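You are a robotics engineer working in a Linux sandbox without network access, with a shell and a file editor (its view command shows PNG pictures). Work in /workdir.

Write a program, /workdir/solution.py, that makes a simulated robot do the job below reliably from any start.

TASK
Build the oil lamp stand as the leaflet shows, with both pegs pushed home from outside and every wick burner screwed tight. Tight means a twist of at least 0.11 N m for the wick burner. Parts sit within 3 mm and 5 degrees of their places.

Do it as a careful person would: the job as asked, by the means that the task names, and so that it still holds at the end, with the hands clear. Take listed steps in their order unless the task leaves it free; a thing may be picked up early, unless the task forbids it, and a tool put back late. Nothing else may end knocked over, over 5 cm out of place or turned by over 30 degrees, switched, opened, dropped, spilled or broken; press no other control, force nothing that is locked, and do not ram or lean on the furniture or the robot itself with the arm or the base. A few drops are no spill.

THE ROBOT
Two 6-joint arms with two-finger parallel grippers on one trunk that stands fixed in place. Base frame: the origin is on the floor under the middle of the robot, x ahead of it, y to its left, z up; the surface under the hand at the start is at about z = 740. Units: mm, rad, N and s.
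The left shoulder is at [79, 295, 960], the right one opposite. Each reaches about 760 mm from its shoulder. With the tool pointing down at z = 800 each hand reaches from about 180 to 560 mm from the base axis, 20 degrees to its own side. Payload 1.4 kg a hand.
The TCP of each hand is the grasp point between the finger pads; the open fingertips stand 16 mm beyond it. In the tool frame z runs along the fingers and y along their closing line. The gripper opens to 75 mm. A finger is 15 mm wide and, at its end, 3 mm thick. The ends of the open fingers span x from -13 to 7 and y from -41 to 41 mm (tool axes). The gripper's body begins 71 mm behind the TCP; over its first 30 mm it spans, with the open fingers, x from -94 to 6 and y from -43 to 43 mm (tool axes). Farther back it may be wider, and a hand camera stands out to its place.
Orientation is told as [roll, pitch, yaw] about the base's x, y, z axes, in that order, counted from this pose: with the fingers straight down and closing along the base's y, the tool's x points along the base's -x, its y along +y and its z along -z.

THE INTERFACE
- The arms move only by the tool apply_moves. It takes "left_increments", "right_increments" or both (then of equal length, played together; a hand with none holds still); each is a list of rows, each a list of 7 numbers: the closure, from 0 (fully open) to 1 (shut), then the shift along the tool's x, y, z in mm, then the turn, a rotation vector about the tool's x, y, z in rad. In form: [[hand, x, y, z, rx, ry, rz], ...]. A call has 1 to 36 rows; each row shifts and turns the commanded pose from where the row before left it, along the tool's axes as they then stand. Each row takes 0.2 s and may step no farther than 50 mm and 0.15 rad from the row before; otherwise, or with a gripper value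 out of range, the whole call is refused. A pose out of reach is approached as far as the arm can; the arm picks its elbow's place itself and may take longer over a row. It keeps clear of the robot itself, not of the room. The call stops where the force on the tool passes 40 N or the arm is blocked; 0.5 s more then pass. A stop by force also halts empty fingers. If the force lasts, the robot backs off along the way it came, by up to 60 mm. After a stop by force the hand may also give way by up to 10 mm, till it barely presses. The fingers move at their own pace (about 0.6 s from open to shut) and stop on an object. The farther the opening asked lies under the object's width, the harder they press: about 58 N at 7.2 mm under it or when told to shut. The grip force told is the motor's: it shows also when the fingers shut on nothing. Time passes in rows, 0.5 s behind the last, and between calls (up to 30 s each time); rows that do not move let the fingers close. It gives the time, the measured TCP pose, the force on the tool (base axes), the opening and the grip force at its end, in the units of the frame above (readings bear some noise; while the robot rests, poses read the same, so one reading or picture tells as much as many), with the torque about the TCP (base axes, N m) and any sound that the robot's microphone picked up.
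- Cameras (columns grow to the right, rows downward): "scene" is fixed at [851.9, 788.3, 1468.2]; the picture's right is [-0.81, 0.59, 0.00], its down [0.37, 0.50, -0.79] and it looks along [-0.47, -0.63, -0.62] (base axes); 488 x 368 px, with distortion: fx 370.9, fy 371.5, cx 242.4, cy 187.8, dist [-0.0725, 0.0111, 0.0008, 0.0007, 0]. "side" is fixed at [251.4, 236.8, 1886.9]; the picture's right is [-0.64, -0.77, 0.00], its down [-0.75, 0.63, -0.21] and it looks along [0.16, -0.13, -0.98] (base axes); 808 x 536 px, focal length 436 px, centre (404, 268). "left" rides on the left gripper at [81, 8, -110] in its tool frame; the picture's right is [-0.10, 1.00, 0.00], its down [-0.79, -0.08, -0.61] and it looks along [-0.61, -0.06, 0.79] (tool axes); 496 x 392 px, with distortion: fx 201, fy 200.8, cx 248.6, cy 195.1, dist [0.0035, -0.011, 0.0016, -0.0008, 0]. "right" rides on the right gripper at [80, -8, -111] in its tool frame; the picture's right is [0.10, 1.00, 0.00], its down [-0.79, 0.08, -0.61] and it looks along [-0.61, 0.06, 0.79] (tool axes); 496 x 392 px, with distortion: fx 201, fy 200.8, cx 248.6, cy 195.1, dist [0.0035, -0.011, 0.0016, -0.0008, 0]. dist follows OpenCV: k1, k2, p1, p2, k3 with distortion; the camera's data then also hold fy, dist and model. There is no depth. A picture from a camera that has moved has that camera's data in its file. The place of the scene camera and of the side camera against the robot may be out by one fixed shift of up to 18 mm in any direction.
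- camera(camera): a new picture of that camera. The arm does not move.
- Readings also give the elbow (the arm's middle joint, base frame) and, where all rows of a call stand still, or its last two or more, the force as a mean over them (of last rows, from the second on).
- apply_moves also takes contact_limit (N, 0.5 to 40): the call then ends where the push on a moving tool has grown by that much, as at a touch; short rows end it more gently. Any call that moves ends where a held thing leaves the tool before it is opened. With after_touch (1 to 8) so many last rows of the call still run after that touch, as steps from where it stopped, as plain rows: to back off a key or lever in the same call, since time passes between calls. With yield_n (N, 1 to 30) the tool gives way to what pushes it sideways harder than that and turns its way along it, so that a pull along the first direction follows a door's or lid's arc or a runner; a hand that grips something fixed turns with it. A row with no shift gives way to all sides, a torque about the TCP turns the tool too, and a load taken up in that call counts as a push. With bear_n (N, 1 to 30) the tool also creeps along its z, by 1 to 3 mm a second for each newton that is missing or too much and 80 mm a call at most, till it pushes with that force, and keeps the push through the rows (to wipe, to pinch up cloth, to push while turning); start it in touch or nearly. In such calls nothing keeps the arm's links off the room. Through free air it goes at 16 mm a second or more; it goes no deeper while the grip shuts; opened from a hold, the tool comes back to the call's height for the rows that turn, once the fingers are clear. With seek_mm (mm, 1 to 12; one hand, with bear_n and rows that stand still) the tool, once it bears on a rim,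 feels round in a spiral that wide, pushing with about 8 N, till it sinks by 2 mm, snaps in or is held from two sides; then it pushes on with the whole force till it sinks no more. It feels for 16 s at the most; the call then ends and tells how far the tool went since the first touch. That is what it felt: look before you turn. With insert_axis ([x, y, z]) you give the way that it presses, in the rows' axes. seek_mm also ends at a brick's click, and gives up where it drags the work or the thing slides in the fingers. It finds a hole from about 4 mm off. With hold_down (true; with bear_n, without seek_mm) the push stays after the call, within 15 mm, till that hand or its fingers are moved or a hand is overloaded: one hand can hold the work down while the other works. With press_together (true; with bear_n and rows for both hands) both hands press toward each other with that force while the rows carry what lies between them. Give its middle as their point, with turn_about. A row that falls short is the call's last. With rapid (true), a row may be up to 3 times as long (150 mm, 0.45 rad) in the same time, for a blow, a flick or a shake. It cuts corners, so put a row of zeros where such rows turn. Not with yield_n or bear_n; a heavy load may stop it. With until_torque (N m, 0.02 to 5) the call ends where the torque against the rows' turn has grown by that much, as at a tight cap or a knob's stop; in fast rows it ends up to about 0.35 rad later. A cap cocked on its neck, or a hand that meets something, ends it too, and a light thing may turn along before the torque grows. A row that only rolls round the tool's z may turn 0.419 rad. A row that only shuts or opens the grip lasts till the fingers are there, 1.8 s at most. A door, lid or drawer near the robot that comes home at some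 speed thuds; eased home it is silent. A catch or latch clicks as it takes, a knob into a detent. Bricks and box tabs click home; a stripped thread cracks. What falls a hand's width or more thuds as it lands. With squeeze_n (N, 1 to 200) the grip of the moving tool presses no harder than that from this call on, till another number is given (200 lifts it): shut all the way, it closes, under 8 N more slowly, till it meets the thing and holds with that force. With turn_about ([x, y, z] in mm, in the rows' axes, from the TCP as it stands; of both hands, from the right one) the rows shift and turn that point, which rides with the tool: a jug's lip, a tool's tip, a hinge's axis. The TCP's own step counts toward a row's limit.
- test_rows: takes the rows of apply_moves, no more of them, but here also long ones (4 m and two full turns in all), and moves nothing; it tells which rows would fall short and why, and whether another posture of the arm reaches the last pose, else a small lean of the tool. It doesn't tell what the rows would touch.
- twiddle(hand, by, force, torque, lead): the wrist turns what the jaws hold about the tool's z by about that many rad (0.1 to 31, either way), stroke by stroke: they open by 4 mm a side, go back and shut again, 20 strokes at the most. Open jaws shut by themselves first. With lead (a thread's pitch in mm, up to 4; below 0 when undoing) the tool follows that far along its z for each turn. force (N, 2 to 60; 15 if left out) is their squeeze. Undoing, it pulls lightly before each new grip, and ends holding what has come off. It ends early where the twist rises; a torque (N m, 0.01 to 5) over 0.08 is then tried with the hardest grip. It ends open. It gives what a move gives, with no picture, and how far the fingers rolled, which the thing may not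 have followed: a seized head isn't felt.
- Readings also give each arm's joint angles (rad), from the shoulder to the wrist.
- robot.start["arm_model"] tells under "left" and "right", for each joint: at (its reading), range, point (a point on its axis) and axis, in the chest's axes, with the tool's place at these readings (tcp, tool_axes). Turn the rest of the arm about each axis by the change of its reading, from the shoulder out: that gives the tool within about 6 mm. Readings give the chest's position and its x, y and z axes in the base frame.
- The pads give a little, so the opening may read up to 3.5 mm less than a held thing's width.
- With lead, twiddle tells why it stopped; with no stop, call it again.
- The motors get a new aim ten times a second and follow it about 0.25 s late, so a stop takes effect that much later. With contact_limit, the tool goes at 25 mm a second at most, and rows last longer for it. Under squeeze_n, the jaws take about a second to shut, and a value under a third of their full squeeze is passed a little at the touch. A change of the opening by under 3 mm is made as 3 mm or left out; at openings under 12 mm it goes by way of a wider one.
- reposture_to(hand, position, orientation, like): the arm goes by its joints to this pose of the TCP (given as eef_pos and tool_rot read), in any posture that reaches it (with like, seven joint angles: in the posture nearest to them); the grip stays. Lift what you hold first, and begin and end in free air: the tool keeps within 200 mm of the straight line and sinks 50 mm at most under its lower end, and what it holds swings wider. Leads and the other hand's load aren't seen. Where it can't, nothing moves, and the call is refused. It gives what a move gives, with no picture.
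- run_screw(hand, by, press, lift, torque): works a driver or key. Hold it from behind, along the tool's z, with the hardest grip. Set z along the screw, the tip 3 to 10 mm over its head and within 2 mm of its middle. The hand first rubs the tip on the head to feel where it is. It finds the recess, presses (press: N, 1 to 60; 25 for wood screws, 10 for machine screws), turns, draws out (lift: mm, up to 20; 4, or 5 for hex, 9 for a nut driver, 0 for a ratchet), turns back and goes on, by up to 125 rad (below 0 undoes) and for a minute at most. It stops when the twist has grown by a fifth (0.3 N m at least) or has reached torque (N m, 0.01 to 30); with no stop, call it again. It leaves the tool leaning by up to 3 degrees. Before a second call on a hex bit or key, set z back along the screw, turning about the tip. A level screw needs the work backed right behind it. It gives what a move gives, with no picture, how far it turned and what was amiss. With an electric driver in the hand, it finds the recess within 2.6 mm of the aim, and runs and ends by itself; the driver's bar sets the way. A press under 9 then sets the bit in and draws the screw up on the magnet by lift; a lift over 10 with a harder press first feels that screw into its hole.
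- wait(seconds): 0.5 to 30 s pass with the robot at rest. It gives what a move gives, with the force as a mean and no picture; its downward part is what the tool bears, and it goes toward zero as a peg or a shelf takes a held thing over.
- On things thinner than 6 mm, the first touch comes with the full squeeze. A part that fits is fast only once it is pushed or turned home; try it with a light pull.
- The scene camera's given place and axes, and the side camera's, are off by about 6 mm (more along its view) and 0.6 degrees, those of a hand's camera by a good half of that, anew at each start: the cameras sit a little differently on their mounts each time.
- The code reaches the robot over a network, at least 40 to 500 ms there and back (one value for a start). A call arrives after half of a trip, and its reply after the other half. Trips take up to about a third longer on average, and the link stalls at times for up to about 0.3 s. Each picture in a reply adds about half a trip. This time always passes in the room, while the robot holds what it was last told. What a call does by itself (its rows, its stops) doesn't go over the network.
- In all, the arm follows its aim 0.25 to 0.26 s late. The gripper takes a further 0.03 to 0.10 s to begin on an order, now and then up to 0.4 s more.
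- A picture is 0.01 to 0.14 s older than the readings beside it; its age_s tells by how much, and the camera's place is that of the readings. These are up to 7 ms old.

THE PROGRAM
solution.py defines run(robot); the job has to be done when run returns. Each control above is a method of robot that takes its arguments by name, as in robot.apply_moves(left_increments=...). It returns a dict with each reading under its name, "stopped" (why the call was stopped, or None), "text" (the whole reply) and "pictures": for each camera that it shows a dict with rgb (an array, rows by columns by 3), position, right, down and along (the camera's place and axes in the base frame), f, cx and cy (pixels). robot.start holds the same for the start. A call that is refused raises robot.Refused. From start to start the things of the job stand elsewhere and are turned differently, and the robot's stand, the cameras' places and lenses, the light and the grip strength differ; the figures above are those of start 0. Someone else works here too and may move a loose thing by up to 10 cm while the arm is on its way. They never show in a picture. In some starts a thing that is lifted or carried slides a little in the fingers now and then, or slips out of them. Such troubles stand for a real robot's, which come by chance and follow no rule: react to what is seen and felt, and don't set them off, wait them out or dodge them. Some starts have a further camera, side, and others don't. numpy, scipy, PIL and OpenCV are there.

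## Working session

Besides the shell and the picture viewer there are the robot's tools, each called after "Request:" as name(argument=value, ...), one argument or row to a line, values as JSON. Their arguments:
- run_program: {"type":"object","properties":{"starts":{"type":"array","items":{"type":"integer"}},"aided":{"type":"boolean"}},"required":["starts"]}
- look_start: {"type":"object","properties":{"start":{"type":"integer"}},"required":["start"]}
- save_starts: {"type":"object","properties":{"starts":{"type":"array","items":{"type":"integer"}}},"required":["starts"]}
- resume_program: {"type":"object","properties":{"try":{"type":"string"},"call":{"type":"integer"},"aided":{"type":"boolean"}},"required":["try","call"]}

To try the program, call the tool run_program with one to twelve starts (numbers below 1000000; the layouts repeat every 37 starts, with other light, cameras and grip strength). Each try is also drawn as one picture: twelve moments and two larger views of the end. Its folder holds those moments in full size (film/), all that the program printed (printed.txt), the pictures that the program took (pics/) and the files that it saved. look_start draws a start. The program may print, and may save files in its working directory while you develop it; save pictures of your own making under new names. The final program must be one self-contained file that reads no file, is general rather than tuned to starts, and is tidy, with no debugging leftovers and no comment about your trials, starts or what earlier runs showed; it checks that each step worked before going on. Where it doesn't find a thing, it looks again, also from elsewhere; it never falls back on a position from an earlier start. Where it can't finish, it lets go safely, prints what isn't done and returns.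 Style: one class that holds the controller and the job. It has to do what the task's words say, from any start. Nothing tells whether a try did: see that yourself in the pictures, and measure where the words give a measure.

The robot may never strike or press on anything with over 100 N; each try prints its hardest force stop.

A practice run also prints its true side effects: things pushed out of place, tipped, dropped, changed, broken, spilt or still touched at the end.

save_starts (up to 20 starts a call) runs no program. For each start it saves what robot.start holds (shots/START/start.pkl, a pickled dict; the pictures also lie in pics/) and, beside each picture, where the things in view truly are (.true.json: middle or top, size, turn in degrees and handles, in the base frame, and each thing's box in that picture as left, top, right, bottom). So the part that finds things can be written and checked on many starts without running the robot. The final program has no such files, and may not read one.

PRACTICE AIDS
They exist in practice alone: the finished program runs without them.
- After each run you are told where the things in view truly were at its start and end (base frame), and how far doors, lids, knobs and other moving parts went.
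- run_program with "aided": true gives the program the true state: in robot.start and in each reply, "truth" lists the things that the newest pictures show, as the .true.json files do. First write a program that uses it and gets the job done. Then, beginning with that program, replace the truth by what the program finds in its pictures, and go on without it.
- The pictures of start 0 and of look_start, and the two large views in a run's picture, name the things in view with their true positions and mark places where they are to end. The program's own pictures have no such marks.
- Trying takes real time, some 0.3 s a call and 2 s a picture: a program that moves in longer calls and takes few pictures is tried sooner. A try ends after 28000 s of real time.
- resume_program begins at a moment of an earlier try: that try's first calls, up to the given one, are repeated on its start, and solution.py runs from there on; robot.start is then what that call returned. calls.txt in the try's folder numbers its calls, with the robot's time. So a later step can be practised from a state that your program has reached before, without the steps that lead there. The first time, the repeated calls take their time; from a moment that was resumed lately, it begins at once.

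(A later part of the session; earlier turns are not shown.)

```bash
cd /workdir && cat src/e_grip.py
```

```text
    # ------------------------------------------------------------ finding the parts

    def survey(self):
        """Looks over the whole table, and maps the parts and whatever else stands there."""
        tours = []
        for arm in self.arms:
            self.calibrate_camera(self.view(arm, self.robot.start["pictures"][arm.name]))
        for arm in self.arms:
            tours.append([])
            for x, y, heading, tilt in LOOKOUTS:
                self.travel(arm, aimed([x, y * arm.side, 972], heading * arm.side, tilt))
                tours[-1].append((arm, self.picture(arm), self.reading))
        views = self.map_out(tours)
        views += map(self.outline, self.hunt())
        for view in views:
            view.frame = self.frames(view.arm, view.joints)[1] @ view.arm.camera.frame
        top, heights = carve(views, self.bodies() + TRUNK)
        self.table_top = ndimage.distance_transform_edt(np.pad(top, 1))[1:-1, 1:-1] * CELL
        self.note_clutter(heights)

    def outline(self, view):
        """Keeps no more of a view than where it shows the bare table."""
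        view.cloth, view.joints = np.uint8(likeness(view, "cloth") > 0.5), view.arm.joints
        grey = view.image.mean(2)
        view.bright = np.uint8(grey > 0.7 * np.median(np.append(grey[view.cloth > 0], 80)))
        view.image = view.light = view.chroma = view.maps = None
        return view

    def map_out(self, tours):
        """Works through each arm's pictures twice, in one order after another till all agree."""
        blank, latest = self.state(), self.reading
        for attempt in range(12):
            del self.things[:], self.nodes[len(blank[1]):]
            first = 2 * (attempt // 2) % len(tours[0])
            shots = [shot for tour in tours[::(-1) ** attempt] for shot in tour[first:] + tour[:first]]
            for _ in range(2):
                self.restore(blank)
                together = np.reshape([lever(thing.frame[:3, 3] - 400 * X) for thing in self.things], (-1, 6))
                apart = np.kron(np.eye(len(self.things)), spread([3, 3, 0.1], [0.002, 0.002, 0.03]))
                self.covariance = block_diag(
                    self.covariance, apart + together @ spread([6, 6, 0], [0, 0, 0.02]) @ together.T)
                views = []
                for arm, picture, reading in shots:
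                    self.take(reading)
                    views.append(self.outline(self.look(arm, picture)))
            found, amiss = np.sum([(view.found, view.amiss) for view in views], 0)
            self.note_map(attempt, found, amiss)
            if amiss < found * (0.15 + 0.03 * attempt) and self.sure("base") and self.sure("rail"):
                break
        self.take(latest)
        return views

    def note_map(self, *values):
        pass

    def peek(self, point, nearest=170):
        """Looks at a point from one of the places that a hand can get to."""
        options, count = [], 400
        for arm in self.arms:
            swing = np.arctan2(*(point - shoulder(arm.side))[1::-1])
            tools = aimed(point, swing + self.random.uniform(-1.2, 1.2, count), self.random.uniform(0, 0.7, count))
            ranges = self.random.uniform(nearest, 450, count)
            rays = unit(self.random.uniform([-0.55, -0.6, 1], [-0.1, 0.6, 1], (count, 3)))
            tools = tools @ shift(-ranges[:, None] * rays - arm.mount[:3, 3])
            joints = self.reach(arm, tools, spare=0.08)
            able = np.flatnonzero(np.isfinite(joints[:, 0]))
            for index in able[self.clearance(arm, joints[able], OPENING, self.obstacles(arm)) > 35]:
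                eye = apply(tools[index], arm.mount[None, :3, 3])[0]
                screened = hidden((point + 60 * unit(eye - point))[None], eye, solids_of(self.bodies()))[0]
                cost = ranges[index] + self.random.uniform(0, 150) + 200 * screened + 40 * arm.parked
                options.append((cost + 300 * (np.linalg.norm(eye - self.where(arm.camera)[:3, 3]) < 90),
                                arm, tools[index]))
        if not options:
            return None
        _, arm, tool = min(options, key=lambda each: each[0])
        self.travel(arm, tool, OPENING)
        return self.look(arm)

    def hunt(self):
        """Takes more views, of the likeliest places first, while parts are missing."""
        for _ in range(12):
            if not self.missing():
                return
            places = [self.where(thing)[:3, 3] for thing in self.things if not thing.trusted]
            if places:
                place = places[self.random.integers(len(places))]
            elif self.hints:
                place = self.hints.pop()
            else:
                place = self.random.uniform([200, -600, TABLE], [750, 650, TABLE])
            view = self.peek(np.r_[place[:2], TABLE + 20], nearest=250)
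            if view:
                yield view

    # ------------------------------------------------------------ choosing moves

    def seats(self):
        return [seat for step in self.steps for seat in step]

    def seat_pose(self, seat, height=0.0):
        """Where a part belongs, or so much before that on its way in."""
        if seat.on is None:
            return self.where(seat.thing)
        under = self.where(seat.on.thing) if seat.on.thing else self.seat_pose(seat.on)
        return under @ seat.frame @ shift(height * Z)

    def planned(self, steps):
        return [(SHAPES[seat.kind], self.seat_pose(seat)) for step in steps for seat in step if not seat.thing]

    def loose(self, *kinds):
        return [thing for kind in kinds or GRIPS.keys() - {"rail"} for thing in self.sure(kind) if not thing.seat]

    def strain(self, joints):
        """A cost for postures near the ends of the joints' travel."""
        spare = np.minimum(joints - LOWEST, HIGHEST - joints).min(-1)
        return 0.12 / spare + 2 * ramp(joints[..., 2], 1.0, 0.4) ** 2 + 0.3 * joints[..., 5] ** 2

    def rate(self, arm, kind, frame, bodies, slack, way_in=LIFT):
        """The cost of each grip, under each symmetry, on a part at a pose among other bodies."""
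        choices = GRIPS[kind]
        tools = frame @ SYMMETRIES[kind] @ np.array([grip.frame for grip in choices])[:, None]
        widths = np.array([grip.width for grip in choices])[:, None]
        costs = np.full(tools.shape[:2], np.inf)
        joints = self.reach(arm, np.stack([tools, tools @ shift(-18 * Z), tools @ shift(-STANDOFF * Z),
                                           shift(way_in) @ tools]))
        able = np.isfinite(joints[..., 0]).all(0) & (tools[..., 2, 2] < 0.1)
        others = solids_of(bodies + TRUNK)
        for width in np.unique(widths[able.any(1)]):
            chosen, wide = able & (widths == width), min(width + 2 * slack, OPENING)
            room = np.full(chosen.shape, 99.0)
            for stage, gap in ((0, wide), (0, width), (1, wide), (2, wide), (3, width)):
                room[chosen] = np.minimum(room[chosen], self.clearance(arm, joints[stage][chosen], gap, others))
                chosen &= room > 1.5
            costs[chosen] = 4 / room[chosen] + self.strain(joints[0][chosen])
        lean = np.arctan2(-tools[..., 2, 0], -tools[..., 2, 2])
        for tool in self.mishaps:
            costs += 5 * (np.linalg.norm((tools - tool) * [80, 80, 80, 1], axis=(-2, -1)) < 70)
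        return (costs + 2 * (lean - 0.2) ** 2 + 3 * tools[..., 2, 1] ** 2
                + np.array([grip.cost for grip in choices])[:, None])

    def station(self, kind, frame, bodies, slack, way_in=LIFT, thing=None, seat=None):
        """A pose at which a part is taken or left, with the costs of all grips of both arms."""
        costs = np.array([self.rate(arm, kind, frame, bodies, slack, way_in) for arm in self.arms])
        return Record(kind=kind, frame=frame, thing=thing, seat=seat, costs=costs, best=costs.min(2))

    def start_of(self, thing, bodies):
        return self.station(thing.kind, self.where(thing), bodies, SLACK, thing=thing)

    def stops_for(self, thing):
        """Free places on the table where a part can be left, in the rests that may help."""
        bodies = self.bodies(thing) + self.planned(self.steps)
        grid = np.mgrid[250:500:15, -540:541:15, TABLE + 15:TABLE + 16].reshape(3, -1).T
        solids = solids_of(bodies + TRUNK)
        room = np.min([distance(grid, solids), sample(self.clutter, grid), sample(self.table_top, grid) + 10], 0)
        awkward = np.linalg.norm(np.abs(grid[:, :2]) - [350, 170], axis=1) / 8
        families = RESTS[thing.kind][thing.kind == "peg":1 if self.upright(thing) and thing.kind != "peg" else None]
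        stops = []
        for _ in range(8):
            best = np.argmax(np.minimum(room, 110) - awkward)
            for frame in shift(grid[best] - 15 * Z) @ np.concatenate([family[::2] for family in families]):
                skin = apply(frame, thing.shape.skin)
                if min(distance(skin, solids).min(), sample(self.clutter, skin).min(),
                       sample(self.table_top, skin).min() - 10) > 12:
                    stops.append(self.station(thing.kind, frame, bodies, SLACK))
                    stops[-1].best += (110 - min(room[best], 110)) / 30
            room = np.minimum(room, np.linalg.norm(grid - grid[best], axis=1) - 60)
        return stops

    def find_way(self, things, seats, ignored=()):
        """The first move of the cheapest way from a part to a seat or, with no seats, aside."""
        def link(one, two):
            return (one.best + two.best).min() if one.kind == two.kind else np.inf

        starts = [self.start_of(thing, self.bodies(thing, *ignored)) for thing in things]
        ends = [self.station(seat.kind, self.seat_pose(seat, seat.short),
                             self.bodies(*ignored, *(thing for thing in things if thing.parent)), 5,
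                             (seat.rim + 8) * self.seat_pose(seat)[:3, 2], seat=seat) for seat in seats]
        direct = np.array([[link(start, end) for end in ends] for start in starts])
        pairs = sorted(zip(*linear_sum_assignment(np.minimum(direct, 25))), key=lambda pair: direct[pair])
        if pairs and direct[pairs[0]] < 14:
            return self.move_between(starts[pairs[0][0]], ends[pairs[0][1]])
        for start in sorted(starts, key=lambda each: each.best.min()):
            if np.isinf(start.best.min()):
                break
            stops = self.stops_for(start.thing)
            nodes = [start, *stops, *ends]
            graph = np.array([[np.inf if one.seat else link(one, two) + 6 for two in nodes] for one in nodes])
            costs, before = csgraph.dijkstra(graph, indices=0, return_predecessors=True)
            costs[:len(nodes) - len(ends) if ends else 1] = np.inf
            if np.isfinite(costs.min()):
                first = costs.argmin()
                while before[first]:
                    first = before[first]
                return self.move_between(start, nodes[first])
        return None

    def move_between(self, start, end):
        arm, index = np.unravel_index((start.best + end.best).argmin(), start.best.shape)
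        taken, left = (SYMMETRIES[start.kind][each.costs[arm, index].argmin()] for each in (start, end))
        grip = GRIPS[start.kind][index]
        return Record(arm=self.arms[arm], thing=start.thing, end=end, width=grip.width,
                      turn=taken @ inverse(left), grip=left @ grip.frame)

    def in_the_way(self, things, arm, tools, gap):
        """Those of some things that the arm would touch with its tool at these poses."""
        centres, radii = self.balls(arm, self.reach(arm, tools, spare=0.0), gap)
        return [thing for thing in things if np.nanmin(distance(
            centres.reshape(-1, 3), solids_of([(thing.shape, self.where(thing))])).reshape(-1, len(radii)) - radii) < 2]

    def next_move(self, things, seats):
        """A move that brings one of these parts on, if need be by clearing a neighbour away."""
        move = self.find_way(things, seats)
        if move:
            return move
        movable = [thing for thing in self.loose() if thing not in things
                   and np.isfinite(self.start_of(thing, self.bodies(thing)).best.min())]
        move = self.find_way(things, seats, movable)
        if move:
            tools = np.array([self.where(move.thing) @ move.turn, move.end.frame]) @ move.grip
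            tools = np.concatenate([tools, tools @ shift(-18 * Z), tools @ shift(-STANDOFF * Z), shift(LIFT) @ tools])
            return self.clearing(self.in_the_way(movable, move.arm, tools, move.width + 2 * SLACK + 2))
        raise Setback("no grip reaches the %s" % things[0].kind)

    def clearing(self, things):
        move = self.find_way(things, []) if things else None
        if not move:
            raise Setback("there is no room to work")
        return move

    # ------------------------------------------------------------ taking and carrying

    def sight(self, arm, thing, doubt):
        """Takes a picture in which a thing has to be found, if need be a little out of place."""
        view = self.look(arm)
        return thing in self.things and (self.found(thing) or self.measure(view, thing, doubt))

    def in_tool_axes(self, arm, covariance, thing):
        """A covariance about the point of pinch in the tool's axes, as one of a thing's pose."""
        tool = self.where(arm.tool)
        change = lever(self.where(thing)[:3, 3] - apply(tool, PINCH[None])[0]) @ twice(tool[:3, :3])
        return change @ covariance @ change.T

    def approach(self, arm, thing, grip, gap, alone=True):
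        """Brings the open fingers round a part, and makes sure on the way that it is still there."""
        def at(back):
            return self.where(thing) @ grip @ shift(-back * Z)

        def check(needed):
            if not self.sight(arm, thing, self.sliding(thing, 5, 0.1)) and needed and thing in self.things:
                self.lose(thing)
            if thing not in self.things or (np.abs(difference(at(0), planned)) > [12] * 3 + [0.25] * 3).any():
                raise Setback("the %s is not where it was" % thing.kind)

        planned = at(0)
        far = self.reach(arm, between(at(STANDOFF), at(120)))
        if np.isfinite(far).all() and self.clearance(arm, far, gap, self.obstacles(arm)).min() > 5:
            self.travel(arm, at(120), gap, alone)
            check(needed=False)
            self.glide(arm, at(STANDOFF), pace=25)
        else:
            self.travel(arm, at(STANDOFF), gap, alone)
        check(needed=True)
        self.settle(arm, at(STANDOFF), 4, shift(PINCH), tries=1)
        self.glide(arm, at(12))
        check(needed=False)
        self.settle(arm, at(0), 1.5, shift(PINCH), tries=3)
        if np.linalg.norm(self.miss(arm, at(0), shift(PINCH))[:3]) > 5:
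            raise Setback("the hand does not get to the %s" % thing.kind)

    def shut_on(self, arms, thing, widths):
        self.fingers(arms, 0, squeeze_n=SQUEEZE[thing.kind])
        if not all(-5 < self.gap(arm) - width < 3 for arm, width in zip(arms, widths)):
            self.loosen(thing, self.sliding(thing, 4, 0.1))
            raise Setback("the fingers missed the %s" % thing.kind)

    def pick(self, move):
        arm, thing = move.arm, move.thing
        thing.frame = thing.frame @ move.turn
        self.approach(arm, thing, move.grip, min(move.width + 2 * SLACK, OPENING))
        self.shut_on([arm], thing, [move.width])
        arm.origin, arm.width = self.where(thing), self.gap(arm)
        self.hold(arm, thing, move.grip)
        self.look(arm)
        self.glide(arm, shift(LIFT) @ self.where(arm.tool))
        self.check_load(arm)

    def hold(self, arm, thing, grip):
        """Notes that the fingers have shut on a thing, and so have centred and squared it."""
        self.attach(thing, arm.tool)
        self.loosen(thing, self.in_tool_axes(arm, spread([0.7, 3, 0.3], [0.04, 0.006, 0.06]), thing))
        arm.load = thing
        sight = unit(self.where(thing)[:3, 3] - self.where(arm.camera)[:3, 3])
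        bias = spread(0.15, 0.006)
        bias[:3, :3] += 2.0 ** 2 * np.outer(sight, sight)
        self.assume(arm.image, thing, np.eye(4), bias)
        offset = difference(shift(PINCH), thing.frame @ grip @ shift(PINCH))
        slopes = np.zeros((6, len(self.covariance)))
        slopes[:, thing.at] = lever(PINCH - thing.frame[:3, 3])
        information = np.diag([0, 1 / 0.4 ** 2, 0, 1 / 0.01 ** 2, 0, 1 / 0.01 ** 2])
        self.update(slopes, information, information @ offset)

    def holds(self, arm):
        return self.gap(arm) > arm.width - 6

    def check_load(self, arm):
        """Looks how the carried thing now sits between the fingers."""
        thing = arm.load
        if not self.holds(arm):
            raise Setback("the %s slipped out" % thing.kind)
        self.loosen(thing, self.in_tool_axes(arm, spread([0.3, 0.05, 0.3], [0.002, 0.006, 0.002]), thing))
        doubt = self.in_tool_axes(arm, spread([4, 0.3, 4], [0.01, 0.15, 0.01]), thing)
        if not self.sight(arm, thing, doubt) and self.amiss(thing) and not self.sight(arm, thing, 4 * doubt):
            raise Setback("the %s is not seen in the hand" % thing.kind)

    def carrying(self, arm, frame):
        """The tool pose that brings the carried thing to a pose."""
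        return frame @ inverse(arm.load.frame)

    def align(self, arm, target, tolerance, rounds):
        """Brings the carried thing to a pose that a function gives, by sight."""
        for _ in range(rounds):
            self.check_load(arm)
            if self.settle(arm, self.carrying(arm, target()), tolerance, arm.load.frame) == 0:
                return

    def release(self, arm, parent):
        """Lets go of the carried thing and draws the hand back."""
        thing, arm.load = arm.load, None
        self.attach(thing, parent)
        self.loosen(thing, spread(1, np.array([1, 1, thing.kind not in ROUND]) * 0.02))
        self.fingers([arm], self.gap(arm) + 11)
        self.relax(arm)
        self.glide(arm, self.where(arm.tool) @ shift(-STANDOFF * Z))
        if not self.sight(arm, thing, spread(3, 0.06)):
            if thing in self.things:
                self.lose(thing)
            raise Setback("the %s did not stay where it was left" % thing.kind)

    def set_down(self, arm, frame):
        """Leaves the carried part on the table."""
        self.travel(arm, self.carrying(arm, shift(LIFT) @ frame))
        self.align(arm, lambda: shift(6 * Z) @ frame, 1.5, rounds=2)
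        self.glide(arm, self.carrying(arm, shift(-2 * Z) @ frame), pace=5, learn=False)
        self.release(arm, None)
```

```bash
cd /workdir && cat src/f_job.py
```

```text
    # ------------------------------------------------------------ putting parts into their seats

    def offset(self, thing, seat):
        """How a part is shifted and turned from its seat, in the seat's axes."""
        step = difference(inverse(self.seat_pose(seat)) @ self.where(thing), np.eye(4))
        if thing.kind in ROUND:
            step[3:] = np.cross(Z, (inverse(self.seat_pose(seat)) @ self.where(thing))[:3, 2])
        return step

    def in_place(self, thing, seat, short=0.0):
        step = self.offset(thing, seat)
        step[2] -= np.clip(step[2], 0, short)
        return np.linalg.norm(step[:3]) < 2.6 and np.linalg.norm(step[3:]) < np.radians(4.3)

    def sink(self, arm, seat, height):
        """Moves the carried part along its way in, with no regard to where it is sideways."""
        way = (height - self.offset(arm.load, seat)[2]) * self.seat_pose(seat)[:3, 2]
        self.glide(arm, shift(way) @ self.where(arm.tool), pace=6, learn=False)

    def feel_round(self, arm, seat, depth):
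        """Slides the carried part over the rim of its seat in a spiral, till it drops in."""
        touch = self.offset(arm.load, seat)[2]
        for inner in (1.0, 2.5, 4.0):
            angles, radii = np.linspace(0, 6 * np.pi, 33), np.linspace(inner, inner + 1.5, 33)
            points = np.column_stack([radii * np.cos(angles), radii * np.sin(angles), np.full(33, touch - 3.5)])
            way = self.through(arm, self.carrying(arm, self.seat_pose(seat) @ shift(points)))
            self.send([(arm, self.with_lead(arm, way[1:]))])
            if self.offset(arm.load, seat)[2] < touch - min(depth, 2):
                return

    def enter(self, arm, seat):
        """Brings the carried part into the mouth of its seat, by sight and by touch."""
        thing, depth = arm.load, min((seat.rim - seat.short) / 2, 3) + 0.75 * seat.give
        for attempt in range(12):
            aside = shift(np.r_[self.random.normal(0, 0.3 * (attempt > 1) * np.sqrt(attempt), 2), 0])
            self.align(arm, lambda: self.seat_pose(seat, seat.rim + 4) @ aside, 0.8, rounds=3)
            tap = self.seat_pose(seat, seat.rim - 6 - seat.give) @ aside
            self.glide(arm, self.carrying(arm, tap), pace=5, learn=False)
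            if attempt % 2 and seat.kind != "burner" and self.offset(thing, seat)[2] > seat.rim - depth:
                self.feel_round(arm, seat, depth)
            self.loosen(seat.on.thing, spread([0.3, 0.3, 0.05], 0.002))
            self.check_load(arm)
            if self.offset(thing, seat)[2] < seat.rim - depth and self.go_home(arm, seat):
                return
            self.sink(arm, seat, seat.rim + 4)
        raise Setback("the %s does not find its seat" % seat.kind)

    def go_home(self, arm, seat):
        """Moves the carried part on into its seat; tells whether it got there."""
        for force in (0, 6) if seat.give else (0, 6, 11):
            if force:
                self.press([(arm, -force * self.seat_pose(seat)[:3, 2], self.where(arm.load)[:3, 3])])
            self.sink(arm, seat, seat.short - 3)
            left = self.offset(arm.load, seat)[2] - seat.short
            if left < 1.2 + seat.give / 2:
                return True
        return left < 2.5 + seat.give / 4

    def insert(self, arm, seat):
        thing = arm.load
        over = seat.rim + (34 if seat.kind == "chimney" else 18)
        for height in (over, over - 10):
            tool = self.carrying(arm, self.seat_pose(seat, height))
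            if np.isfinite(self.reach(arm, tool)).all():
                break
        self.travel(arm, tool)
        self.enter(arm, seat)
        self.release(arm, seat.on.thing)
        self.confirm(thing, seat)

    def confirm(self, thing, seat):
        """Counts a part as seated if it is seen in its seat, which from then on holds it true."""
        short = {"peg": 20, "burner": 7}.get(seat.kind, 0)
        for _ in range(3):
            if self.in_place(thing, seat, short):
                seat.thing, thing.seat, seat.done = thing, seat, not short
                frame, slopes = self.relative(thing, seat.on.thing)
                axes = twice(self.seat_pose(seat)[:3, :3])
                information = axes @ np.linalg.inv(spread(
                    [seat.play, seat.play, 0.3 + 3 * short], [0.005 + short / 800] * 2 + [1])) @ axes.T
                self.update(slopes, information, -information @ axes @ self.offset(thing, seat))
                return
            self.loosen(thing, spread(1, 0.02))
            self.peek(self.where(thing)[:3, 3] + 20 * Z)
        raise Setback("the %s does not sit right" % thing.kind)

    def carry_out(self, move):
        self.pick(move)
        if move.end.seat:
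            self.insert(move.arm, move.end.seat)
        else:
            self.set_down(move.arm, move.end.frame)

    # ------------------------------------------------------------ the rail, in both hands

    def rail_grips(self, rail, seat, bodies):
        """For each arm, a grip on its own end of the rail; None if there is no such pair."""
        options, pairs = [[], []], []
        for arm, holds in zip(self.arms, options):
            end = int(self.where(rail)[1, 0] * arm.side > 0)
            costs = (self.rate(arm, "rail", self.where(rail), bodies, 8)
                     + self.rate(arm, "rail", self.seat_pose(seat), bodies, 8, (seat.rim + 14) * Z))[:, end]
            for index in np.argsort(costs)[:min(np.isfinite(costs).sum(), 12)]:
                frame = SYMMETRIES["rail"][end] @ GRIPS["rail"][index].frame
                tools = self.where(rail) @ frame @ shift([[0, 0, 0], [0, 0, -STANDOFF]])
                centres, radii = self.balls(arm, self.reach(arm, tools), OPENING)
                holds.append(Record(arm=arm, frame=frame, width=GRIPS["rail"][index].width, cost=costs[index],
                                    centres=np.concatenate(centres), radii=np.tile(radii, 2)))
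        for one, two in itertools.product(*options):
            room = (np.linalg.norm(one.centres[:, None] - two.centres, axis=2) - one.radii[:, None] - two.radii).min()
            if room > 25:
                pairs.append((one.cost + two.cost + 60 / room, one, two))
        return min(pairs, key=lambda pair: pair[0])[1:] if pairs else None

    def pinches(self):
        return np.array([apply(self.where(arm.tool), PINCH[None])[0] for arm in self.arms])

    def move_rail(self, rail, *frames, pace=12.0):
        """Takes the rail through some poses with both hands, and looks where it got to."""
        start, before = self.where(rail), self.pinches()
        way = np.concatenate([between(*leg) for leg in zip((start, *frames), frames)])
        try:
            self.follow([(arm, self.through(arm, way @ inverse(start) @ self.where(arm.tool)))
                         for arm in self.arms], pace, learn=False)
        finally:
            after = self.pinches()
            turn = np.cross(unit(before[0] - before[1]), unit(after[0] - after[1]))
            rail.frame = shift(after.mean(0)) @ spin(turn) @ shift(-before.mean(0)) @ rail.frame
            size = min(0.3 + np.abs(after - before).max() / 30, 2.5)
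            self.loosen(rail, spread(size, np.array([1, 4, 1]) * size / 200))
        if not all(map(self.holds, self.arms)):
            raise Setback("the rail slipped out")
        if not any([self.sight(arm, rail, spread(4, 0.04)) for arm in self.arms]):
            raise Setback("the rail is not seen in the hands")

    def rail_ends(self, rail, seat):
        """How far the rail's two holes are from their places."""
        holes = np.array([-X, X]) * POST_AT
        return apply(inverse(self.seat_pose(seat)) @ self.where(rail), holes) - holes

    def thread_rail(self, rail, seat):
        """Brings the rail's holes over both tenons."""
        for attempt in range(8):
            aside = shift(np.r_[self.random.normal(0, 0.25 * np.sqrt(attempt), 2), 0])
            for _ in range(4):
                self.move_rail(rail, self.seat_pose(seat, seat.rim + 3) @ aside)
                if np.abs(self.rail_ends(rail, seat) - aside[:3, 3])[:, :2].max() < 0.7:
                    break
            self.move_rail(rail, self.seat_pose(seat, seat.rim - 6) @ aside, pace=5)
            if self.rail_ends(rail, seat)[:, 2].max() < seat.rim - 3:
                return
        raise Setback("the rail does not find the tenons")

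    def let_rail_go(self):
        self.fingers(self.arms, min(max(arm.width for arm in self.arms) + 14, OPENING))
        for arm in self.arms:
            self.relax(arm)
        for arm in self.arms:
            self.glide(arm, self.where(arm.tool) @ shift(-STANDOFF * Z))

    def fit_rail(self, rail, seat):
        if self.where(rail)[:3, 0] @ self.seat_pose(seat)[:3, 0] < 0:
            rail.frame = rail.frame @ SYMMETRIES["rail"][1]
        holds = (self.rail_grips(rail, seat, self.bodies(rail))
                 or self.rail_grips(rail, seat, self.bodies(rail, *self.loose())))
        if not holds:
            raise Setback("no grips reach the rail")
        origin, over = self.where(rail), self.seat_pose(seat, seat.rim + 14)
        raised = shift((over[2, 3] - origin[2, 3]) * Z) @ origin
        way = np.concatenate([[origin], between(origin, raised), between(raised, over), [self.seat_pose(seat)]])
        blocking = [thing for hold in holds for thing in self.in_the_way(self.loose(), hold.arm, np.concatenate(
            [way @ hold.frame, way[[0, -1]] @ hold.frame @ shift(-STANDOFF * Z)]), hold.width + 16)]
        blocking += [thing for thing in self.loose() if distance(
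            apply(way[4:], rail.shape.skin).reshape(-1, 3), solids_of([(thing.shape, self.where(thing))])).min() < 8]
        if blocking:
            self.carry_out(self.clearing(blocking[:1]))
            return
        for hold in holds:
            self.approach(hold.arm, rail, hold.frame, min(hold.width + 16, OPENING), alone=hold is holds[0])
        self.shut_on(self.arms, rail, [hold.width for hold in holds])
        for arm in self.arms:
            arm.width = self.gap(arm)
        origin = self.where(rail)
        try:
            self.move_rail(rail, shift(20 * Z) @ origin)
            self.move_rail(rail, raised, over, pace=20)
            self.thread_rail(rail, seat)
            for height in (20, 5, -3):
                self.move_rail(rail, self.seat_pose(seat, height), pace=8)
        except Setback:
            with contextlib.suppress(Setback):
                lifted = shift((over[2, 3] - self.where(rail)[2, 3]) * Z) @ self.where(rail)
                away = np.linalg.norm((self.where(rail) - origin)[:2, 3]) > 20
                self.move_rail(rail, *[lifted, raised] * int(away), origin)
            self.let_rail_go()
            self.lose(rail)
            raise
        self.attach(rail, seat.on.thing)
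        self.loosen(rail, spread(1, 0.003))
        self.let_rail_go()
        for arm in self.arms:
            self.sight(arm, rail, spread(3, 0.02))
        self.confirm(rail, seat)

    # ------------------------------------------------------------ pegs and burners

    def push_pegs(self, seats):
        """Pushes both pegs home at once, so that each hand holds the stand against the other."""
        seats = sorted(seats, key=lambda seat: -self.seat_pose(seat)[1, 3])
        pushers = []
        for arm, seat in zip(self.arms, seats):
            out = self.seat_pose(seat)[:3, 2]
            costs = self.rate(arm, "push", self.seat_pose(seat), self.bodies(seat.thing), 1, 28 * out)
            if np.isinf(costs.min()):
                raise Setback("no fingertip reaches the end of a peg")
            index, turn = np.unravel_index(costs.argmin(), costs.shape)
            frame = SYMMETRIES["push"][turn] @ GRIPS["push"][index].frame
            self.travel(arm, self.where(seat.thing) @ shift(12 * Z) @ frame, 0, alone=not pushers)
            for away in (4, 0):
                self.look(arm)
                self.glide(arm, self.seat_pose(seat, self.offset(seat.thing, seat)[2] + away) @ frame, pace=6)
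                self.settle(arm, self.seat_pose(seat, self.offset(seat.thing, seat)[2] + away) @ frame, 1.5, tries=2)
            pushers.append(Record(arm=arm, seat=seat, out=out, frame=frame))
        force, hardest = 4, min(10 + 4 * self.peg_pushes, 21)
        self.peg_pushes += 1
        for _ in range(12):
            before = self.pinches()
            self.press([(each.arm, -force * each.out, point + 4 * self.where(each.arm.tool)[:3, 2])
                        for each, point in zip(pushers, before)])
            closer = np.linalg.norm(before[0] - before[1]) - np.linalg.norm(np.subtract(*self.pinches()))
            force += 3 * (closer < 1.5)
            left = np.mean([self.miss(each.arm, self.seat_pose(each.seat) @ each.frame)[:3] @ -each.out
                            for each in pushers])
            if force > hardest or left < -6:
                break
        self.loosen(self.steps[0][0].thing, spread([1, 3, 0], [0, 0, 0.005]))
        for each in pushers:
            peg = each.seat.thing
            height = np.clip(left, 0, max(self.offset(peg, each.seat)[2], 0))
            self.assume(peg, peg.parent, each.seat.frame @ shift(height * Z), spread(0.4, 0.015))
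            self.loosen(peg, np.pad(np.outer(each.out, each.out) * 3 ** 2, (0, 3)))
            self.relax(each.arm)
            self.glide(each.arm, shift(15 * each.out) @ self.where(each.arm.tool) @ shift(-25 * Z))
        for each in pushers:
            peg = each.seat.thing
            for _ in range(3):
                self.peek(self.where(peg)[:3, 3] + 40 * each.out, nearest=140)
                if self.found(peg):
                    each.seat.done = self.offset(peg, each.seat)[2] < 1.5
                    break
        if not all(seat.done for seat in seats):
            raise Setback("a peg is not home yet")

    def screwing_grip(self, burner):
        """The arm, the grip and the two headings between which a burner is best turned."""
        options, frame = [], shift(self.seat_pose(burner.seat)[:3, 3])
        for arm in self.arms:
            costs = np.maximum(*(self.rate(arm, "burner", shift(height * Z) @ frame, self.bodies(burner), 6)
                                 for height in (0, burner.seat.short)))
            for count in range(2, 10):
                spans = np.mean([np.roll(costs, -step, 1) for step in range(count + 1)], 0) + 24 / count
                index, first = np.unravel_index(spans.argmin(), spans.shape)
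                options.append((spans.min(), arm, GRIPS["burner"][index], first * np.pi / 12, count * np.pi / 12))
        cost, arm, grip, low, span = min(options, key=lambda each: each[0])
        if np.isinf(cost):
            raise Setback("no grip can turn a burner")
        return arm, grip, low + span, low

    def stroke(self, arm, tools, force, point):
        """Turns the gripped burner while bearing down, which keeps its lamp still. Gives the twist."""
        tools = tools[np.r_[0, 0, 0, :len(tools), -1, -1, -1]]
        way = self.through(arm, tools)[1:]
        aims = self.with_lead(arm, way)
        for index, (joints, tool) in enumerate(zip(way, tools)):
            push = -force * min((index + 1) / 3, 1) * Z
            turns = jacobian(arm.side, self.true_joints(arm, joints))
            aims[index] += np.r_[push, np.cross(point - tool[:3, 3], push)] @ turns / STIFFNESS
        if not self.send([(arm, aims)]):
            raise Setback("the arm met something")
        arm.lag = way[-1] - arm.joints
        twist = self.reading[arm.name + "_ft_torque"][2]
        self.send([(arm, np.linspace(arm.aim, arm.joints + arm.lead.mean(0), 4)[1:])])
        return twist

    def screw(self, seat):
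        burner, lamp = seat.thing, seat.on.thing
        arm, grip, high, low = self.screwing_grip(burner)

        def at(heading):
            centre = self.seat_pose(seat, self.offset(burner, seat)[2])[:3, 3]
            return shift(centre) @ spin(np.asarray(heading)[..., None] * Z) @ grip.frame

        self.travel(arm, at(high) @ shift(-STANDOFF * Z), grip.width + 12)
        self.sight(arm, burner, spread(2, 0.02))
        self.settle(arm, at(high) @ shift(-STANDOFF * Z), 3, tries=1)
        self.glide(arm, at(high))
        headings, turned, at_stop = np.linspace(high, low, int((high - low) / 0.11) + 2), 0.0, 0
        while turned < 45:
            self.sight(arm, burner, spread([0.5, 0.5, 2], 0.02))
            self.settle(arm, at(high), 1.0, shift(PINCH), tries=3)
            height = self.offset(burner, seat)[2]
            force = 11 if turned < 1.5 else 18 if height > 0.5 else min(22 + 4 * at_stop, 32)
            self.fingers([arm], 0, squeeze_n=50)
            if not -5 < self.gap(arm) - grip.width < 3:
                raise Setback("the fingers missed a burner")
            twist = self.stroke(arm, at(headings), force, self.where(burner)[:3, 3])
            self.fingers([arm], grip.width + 12)
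            turned, at_stop = turned + high - low, at_stop + (height <= 0.5)
            self.note_stroke(arm, height, force, twist)
            sunk = np.clip((high - low) * PITCH / (2 * np.pi), 0, max(height, 0))
            burner.frame = shift(-sunk * Z) @ burner.frame
            self.loosen(burner, spread([0.1, 0.1, 0.5], [0.003, 0.003, 0]))
            self.loosen(lamp, spread([0.4, 0.4, 0.05], [0.004, 0.004, 0]))
            if at_stop >= 2 and twist > 0.2:
                seat.done = True
                break
            self.follow([(arm, self.through(arm, at(headings[::-1])))], 30)
        self.glide(arm, self.where(arm.tool) @ shift(-STANDOFF * Z))
        if not seat.done:
            raise Setback("a burner does not get tight")

    def note_stroke(self, *values):
        pass

    # ------------------------------------------------------------ the job

    def rescue(self, step):
        """A move aside for a later part that the growing stand would shut in, if there is one."""
        fixed = self.bodies(*self.loose(), *self.loose("rail"))
        for index in range(self.steps.index(step) + 1, len(self.steps)):
            for thing in self.loose(*{seat.kind for seat in self.steps[index]} - {"rail"} or ["post"]):
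                if self.start_of(thing, fixed + self.planned(self.steps[:index + 1])).best.min() > 10:
                    with contextlib.suppress(Setback):
                        return self.next_move([thing], [])
        return None

    def advance(self, step):
        """Does the next thing that a step of the leaflet needs."""
        free = [seat for seat in step if not seat.thing]
        placed = [seat for seat in step if seat.thing and not seat.done]
        things = self.loose(*{seat.kind for seat in free})
        if placed and placed[0].kind == "burner":
            self.screw(placed[0])
        elif not free:
            self.push_pegs(step)
        elif not things:
            raise Setback("the %s is not found" % free[0].kind)
        elif free[0].kind == "base":
            free[0].thing, things[0].seat, free[0].done = things[0], free[0], True
        elif len(free) == len(step) and (move := self.rescue(step)):
            self.carry_out(move)
        elif free[0].kind == "rail":
            self.fit_rail(things[0], free[0])
        else:
            self.carry_out(self.next_move(things, free))

    def let_go(self, arm):
        """Frees a hand after a setback; what it still holds goes back to where it came from."""
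        if arm.load and not self.holds(arm):
            self.lose(arm.load)
            arm.load = None
        self.relax(arm)
        if arm.load:
            with contextlib.suppress(Setback):
                self.glide(arm, shift(25 * Z) @ self.where(arm.tool))
            self.set_down(arm, arm.origin)
        elif not arm.parked:
            if self.reading[arm.name + "_finger_force"] > 3:
                self.fingers([arm], self.gap(arm) + 12)
            with contextlib.suppress(Setback):
                self.glide(arm, self.where(arm.tool) @ shift(-STANDOFF * Z))

    def recover(self):
        if self.upset:
            self.mishaps += [self.where(arm.tool) for arm in self.arms if not arm.parked]
            for arm in self.arms:
                self.let_go(arm)
        self.upset = False
        for _ in self.hunt():
            pass
        self.note_clutter(self.heights)

    def build(self):
        self.survey()
        for step in self.steps:
            setbacks = 0
            for _ in range(30):
                try:
                    if self.upset or self.missing():
                        self.recover()
                    if all(seat.done for seat in step):
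                        break
                    self.advance(step)
                except (Setback, self.robot.Refused) as setback:
                    print("Setback:", setback)
                    setbacks, self.upset = setbacks + 1, True
                    if setbacks > 9:
                        return
            else:
                return

    def finish(self):
        """Leaves the hands empty and clear, and tells what is not done."""
        for arm in self.arms:
            with contextlib.suppress(Setback, self.robot.Refused):
                if self.upset:
                    self.let_go(arm)
                self.park(arm)
        undone = [seat.kind for seat in self.seats() if not seat.done]
        print("Not done: " + ", ".join(undone) if undone else "The lamp stand is built.")


def run(robot):
    job = LampStand(robot)
    job.build()
    job.finish()
```

```bash
cd /workdir && cat dev/live.py; cat solution.py; cat build.sh m.sh ed.py; ls runs | tail -20
```

```text
from dbg import *
import os,glob,traceback,functools
class Live(LampStand):
    def ev(s,*t):
        with open('ev.txt','a') as f: print(f"{s.robot.n+s.__dict__.get('n0',0):4d} {s.reading['clock']:6.1f}",*t,file=f)
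    def nm(s,t): return t.kind+str(F(s.where(t)[:3,3],0))
    def look(s,a,picture=None):
        v=super().look(a,picture)
        if picture is None:
            n=s.robot.n+s.__dict__.get('n0',0);who=[f.name for f in traceback.extract_stack()[:-1] if f.filename.endswith('job.py')][-3:]
            os.makedirs('o',exist_ok=True);cv2.imwrite(f'o/{n}.jpg',overlay(s,v,2,label=f'{n} {a.name} '+'>'.join(who)),[1,80])
            L=a.load;x=''
            if L: x=f' load {L.kind} '+(f'sup{L.seen.support:.2f} n{L.seen.count} col{L.seen.colour:.2f} w{L.seen.weakest:.2f} step{F(L.seen.step*[1,1,1,57,57,57])}' if L.seen else 'unseen')
            s.ev('  look',a.name[0],'>'.join(who[-2:]),f'{v.found}/{v.amiss}',[f'{t.kind}:{t.seen.support:.2f}/{t.seen.colour:.2f}/{t.seen.weakest:.2f}/b{t.seen.bare:.1f}' for t in s.things if s.amiss(t)] or '',x)
        return v
    def take(s,r):
        if r['stopped']: s.ev('  STOP',r['stopped'],txt(r)[:160])
        return super().take(r)
    def relax(s,a):
        s.ev('  relax',a.name[0],sys._getframe(1).f_code.co_name,F((a.aim-a.joints)*1e3,0));super().relax(a)
    def note_map(s,*v): s.ev('map',*v)
    def note_stroke(s,a,h,f,tw): s.ev(f'  stroke h{h:.2f} f{f} tw{tw:.3f} lag{F(a.lag*1e3,0)} F{s.reading[a.name+"_force"]}')
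    def survey(s):
        if s.things: return
        super().survey();s.ev('survey',len(s.things),'missing',s.missing())
        T=truth_of(startno());e=[]
        for k,f in T:
            d=[np.linalg.norm(apply(s.where(t),t.shape.skin.mean(0)[None])-apply(f,SHAPES[k].skin.mean(0)[None])) for t in kinds(s,k)];e.append(min(d+[99]))
        s.ev('err',F(e))
        if not s.missing(): pickle.dump((s.table_top,s.heights,[(t.kind,s.where(t)) for t in s.things]),open(f'/workdir/v/lay{startno()%37}.pkl','wb'))
    def ck(s):
        n=s.robot.n+s.__dict__.get('n0',0);d={k:v for k,v in vars(s).items() if k not in('robot','clutter')};d['n0']=n
        pickle.dump(d,open(f'ck_{n}_{s.reading["clock"]:.2f}.pkl','wb'));s.ev('CK',n)
    def advance(s,step):
        s.ck();t0=time.process_time()
        try: super().advance(step)
        except Exception as e:
            s.ev('SETBACK',type(e).__name__,str(e)[:200],'>'.join(f.name for f in traceback.extract_tb(e.__traceback__) if f.filename.endswith('job.py')));raise
    def carry_out(s,m):
        g=s.where(m.thing)@m.turn@m.grip;e=m.end.frame@m.grip;tl=lambda g:round(np.degrees(np.arccos(-g[2,2])))
        s.ev('MOVE',s.nm(m.thing),m.arm.name,'->','seat' if m.end.seat else 'stop',F(m.end.frame[:3,3],0),'w',m.width,'tilt',tl(g),tl(e));super().carry_out(m)
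    def shut_on(s,arms,t,w):
        try: super().shut_on(arms,t,w)
        finally: s.ev('  shut',[s.gap(a) for a in arms],w)
    def O(s,t,seat): return F(s.offset(t,seat)*[1,1,1,57.3,57.3,57.3])
    def sink(s,a,seat,h):
        b=s.O(a.load,seat);super().sink(a,seat,h);s.ev('  sink',h,b,s.O(a.load,seat),s.reading[a.name+'_force'])
    def feel_round(s,a,seat,d):
        b=s.O(a.load,seat);super().feel_round(a,seat,d);s.ev('  feel',b,s.O(a.load,seat))
    def enter(s,a,seat):
        s.cur=seat
        try: super().enter(a,seat)
        finally: s.cur=None
    def glide(s,a,tool,pace=12.,learn=True):
        c=s.__dict__.get('cur');b=c and pace==5 and s.O(a.load,c)
        super().glide(a,tool,pace,learn)
        if b: s.ev('  tap rim',c.rim,b[:3],s.O(a.load,c),'up',round(s.seat_pose(c)[2,0]))
    def confirm(s,t,seat):
        b=s.O(t,seat)
        try: super().confirm(t,seat)
        finally: s.ev('  confirm',t.kind,b,s.O(t,seat))
    def move_rail(s,rail,*fr,**k):
        super().move_rail(rail,*fr,**k);s.ev('  rail',F(s.rail_ends(rail,s.steps[2][0])),s.O(rail,s.steps[2][0])[3],[s.reading[a.name+'_force'] for a in s.arms])
    def press(s,p):
        b=[s.where(a.tool) for a,_,_ in p];super().press(p)
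        s.ev('  press',[(round(np.linalg.norm(f)),F((s.where(a.tool)-q)[:3,3]@unit(f))) for (a,f,_),q in zip(p,b)])
    def push_pegs(s,seats):
        s.ev('PUSH',[s.O(q.thing,q) for q in seats])
        try: super().push_pegs(seats)
        finally: s.ev('  pushed',[s.O(q.thing,q) for q in seats])
    def screw(s,seat): s.ev('SCREW',s.nm(seat.thing));super().screw(seat)
    def screwing_grip(s,b):
        r=super().screwing_grip(b);s.ev('  grip',r[0].name,'tilt',round(np.degrees(np.arccos(-r[1].frame[2,2]))),F(r[2:],2));return r
    def rescue(s,step):
        m=super().rescue(step)
        if m: s.ev('RESCUE')
        return m
    def fit_rail(s,*a): s.ev('RAIL');super().fit_rail(*a)
    def lose(s,t): s.ev('  LOSE',s.nm(t),sys._getframe(1).f_code.co_name);super().lose(t)
    def recover(s):
        s.ev('RECOVER')
        try: super().recover()
        except Exception as e:
            s.ev('SETBACK',type(e).__name__,str(e)[:200],'>'.join(f.name for f in traceback.extract_tb(e.__traceback__) if f.filename.endswith('job.py')));raise
        s.ev('  missing',s.missing())
def load(path,robot,cls=Live):
    j=cls.__new__(cls);j.__dict__.update(pickle.load(open(path,'rb')));j.robot=robot
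    for t in j.things: t.shape=SHAPES[t.kind];t.seen=None
    for q,n in zip(j.seats(),[q for st in leaflet() for q in st]): vars(q).update({k:v for k,v in vars(n).items() if k not in('on','thing','done')})
    for k,v in dict(mishaps=[],peg_pushes=0).items(): vars(j).setdefault(k,v)
    j.note_clutter(j.heights);return j
def run(robot,cls=Live):
    c=robot.start['clock']
    if c>0:
        P=glob.glob(f'/workdir/runs/*_start{startno()}*/ck_*_*.*.pkl');P=[p for p in P if abs(float(p[:-4].split('_')[-1])-c)<12]
        p=min(P,key=lambda p:np.abs(np.subtract(*[r['left_eef_pos']+r['right_eef_pos'] for r in(pickle.load(open(p,'rb'))['reading'],robot.start)])).sum())
        j=load(p,Tap(robot),cls);j.ev('resumed',p)
    else: j=cls(Tap(robot))
    try: j.build();j.finish()
    except Exception: j.ev(traceback.format_exc());print(traceback.format_exc()[-600:])
    j.ev('END',[q.kind for q in j.seats() if not q.done]);j.ck()
import sys;sys.path[:0]=['/workdir/dev']
from live import run
#!/bin/sh
cd /workdir; cat src/[a-z]_*.py > dev/job.py
#!/bin/bash
# m.sh RUN cols scale call...
d=$(ls -d runs/$1* | head -1); c=$2; s=$3; shift 3; f=(); for n in "$@"; do f+=("$d/o/$n.jpg"); done
python mont.py v/m.png $c $s "${f[@]}"
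def ed(name,*pairs):
    import glob
    p=glob.glob(f'/workdir/src/{name}*.py')[0];s=open(p).read()
    for a,b in zip(pairs[::2],pairs[1::2]):
        if isinstance(a,tuple): i=s.index(a[0]);k=s.index(a[1],i+1);s=s[:i]+b+s[k:]
        else:
            assert s.count(a)==1,(s.count(a),a);s=s.replace(a,b)
    open(p,'w').write(s)
025_start38
025_start44
025_start48
025_start51
025_start55
025_start59
025_start63
025_start65
025_start70
025_start73
026_start2
026_start27
026_start6
027_start2
028_start2
029_start2
030_start15
030_start2
030_start27
030_start6
```

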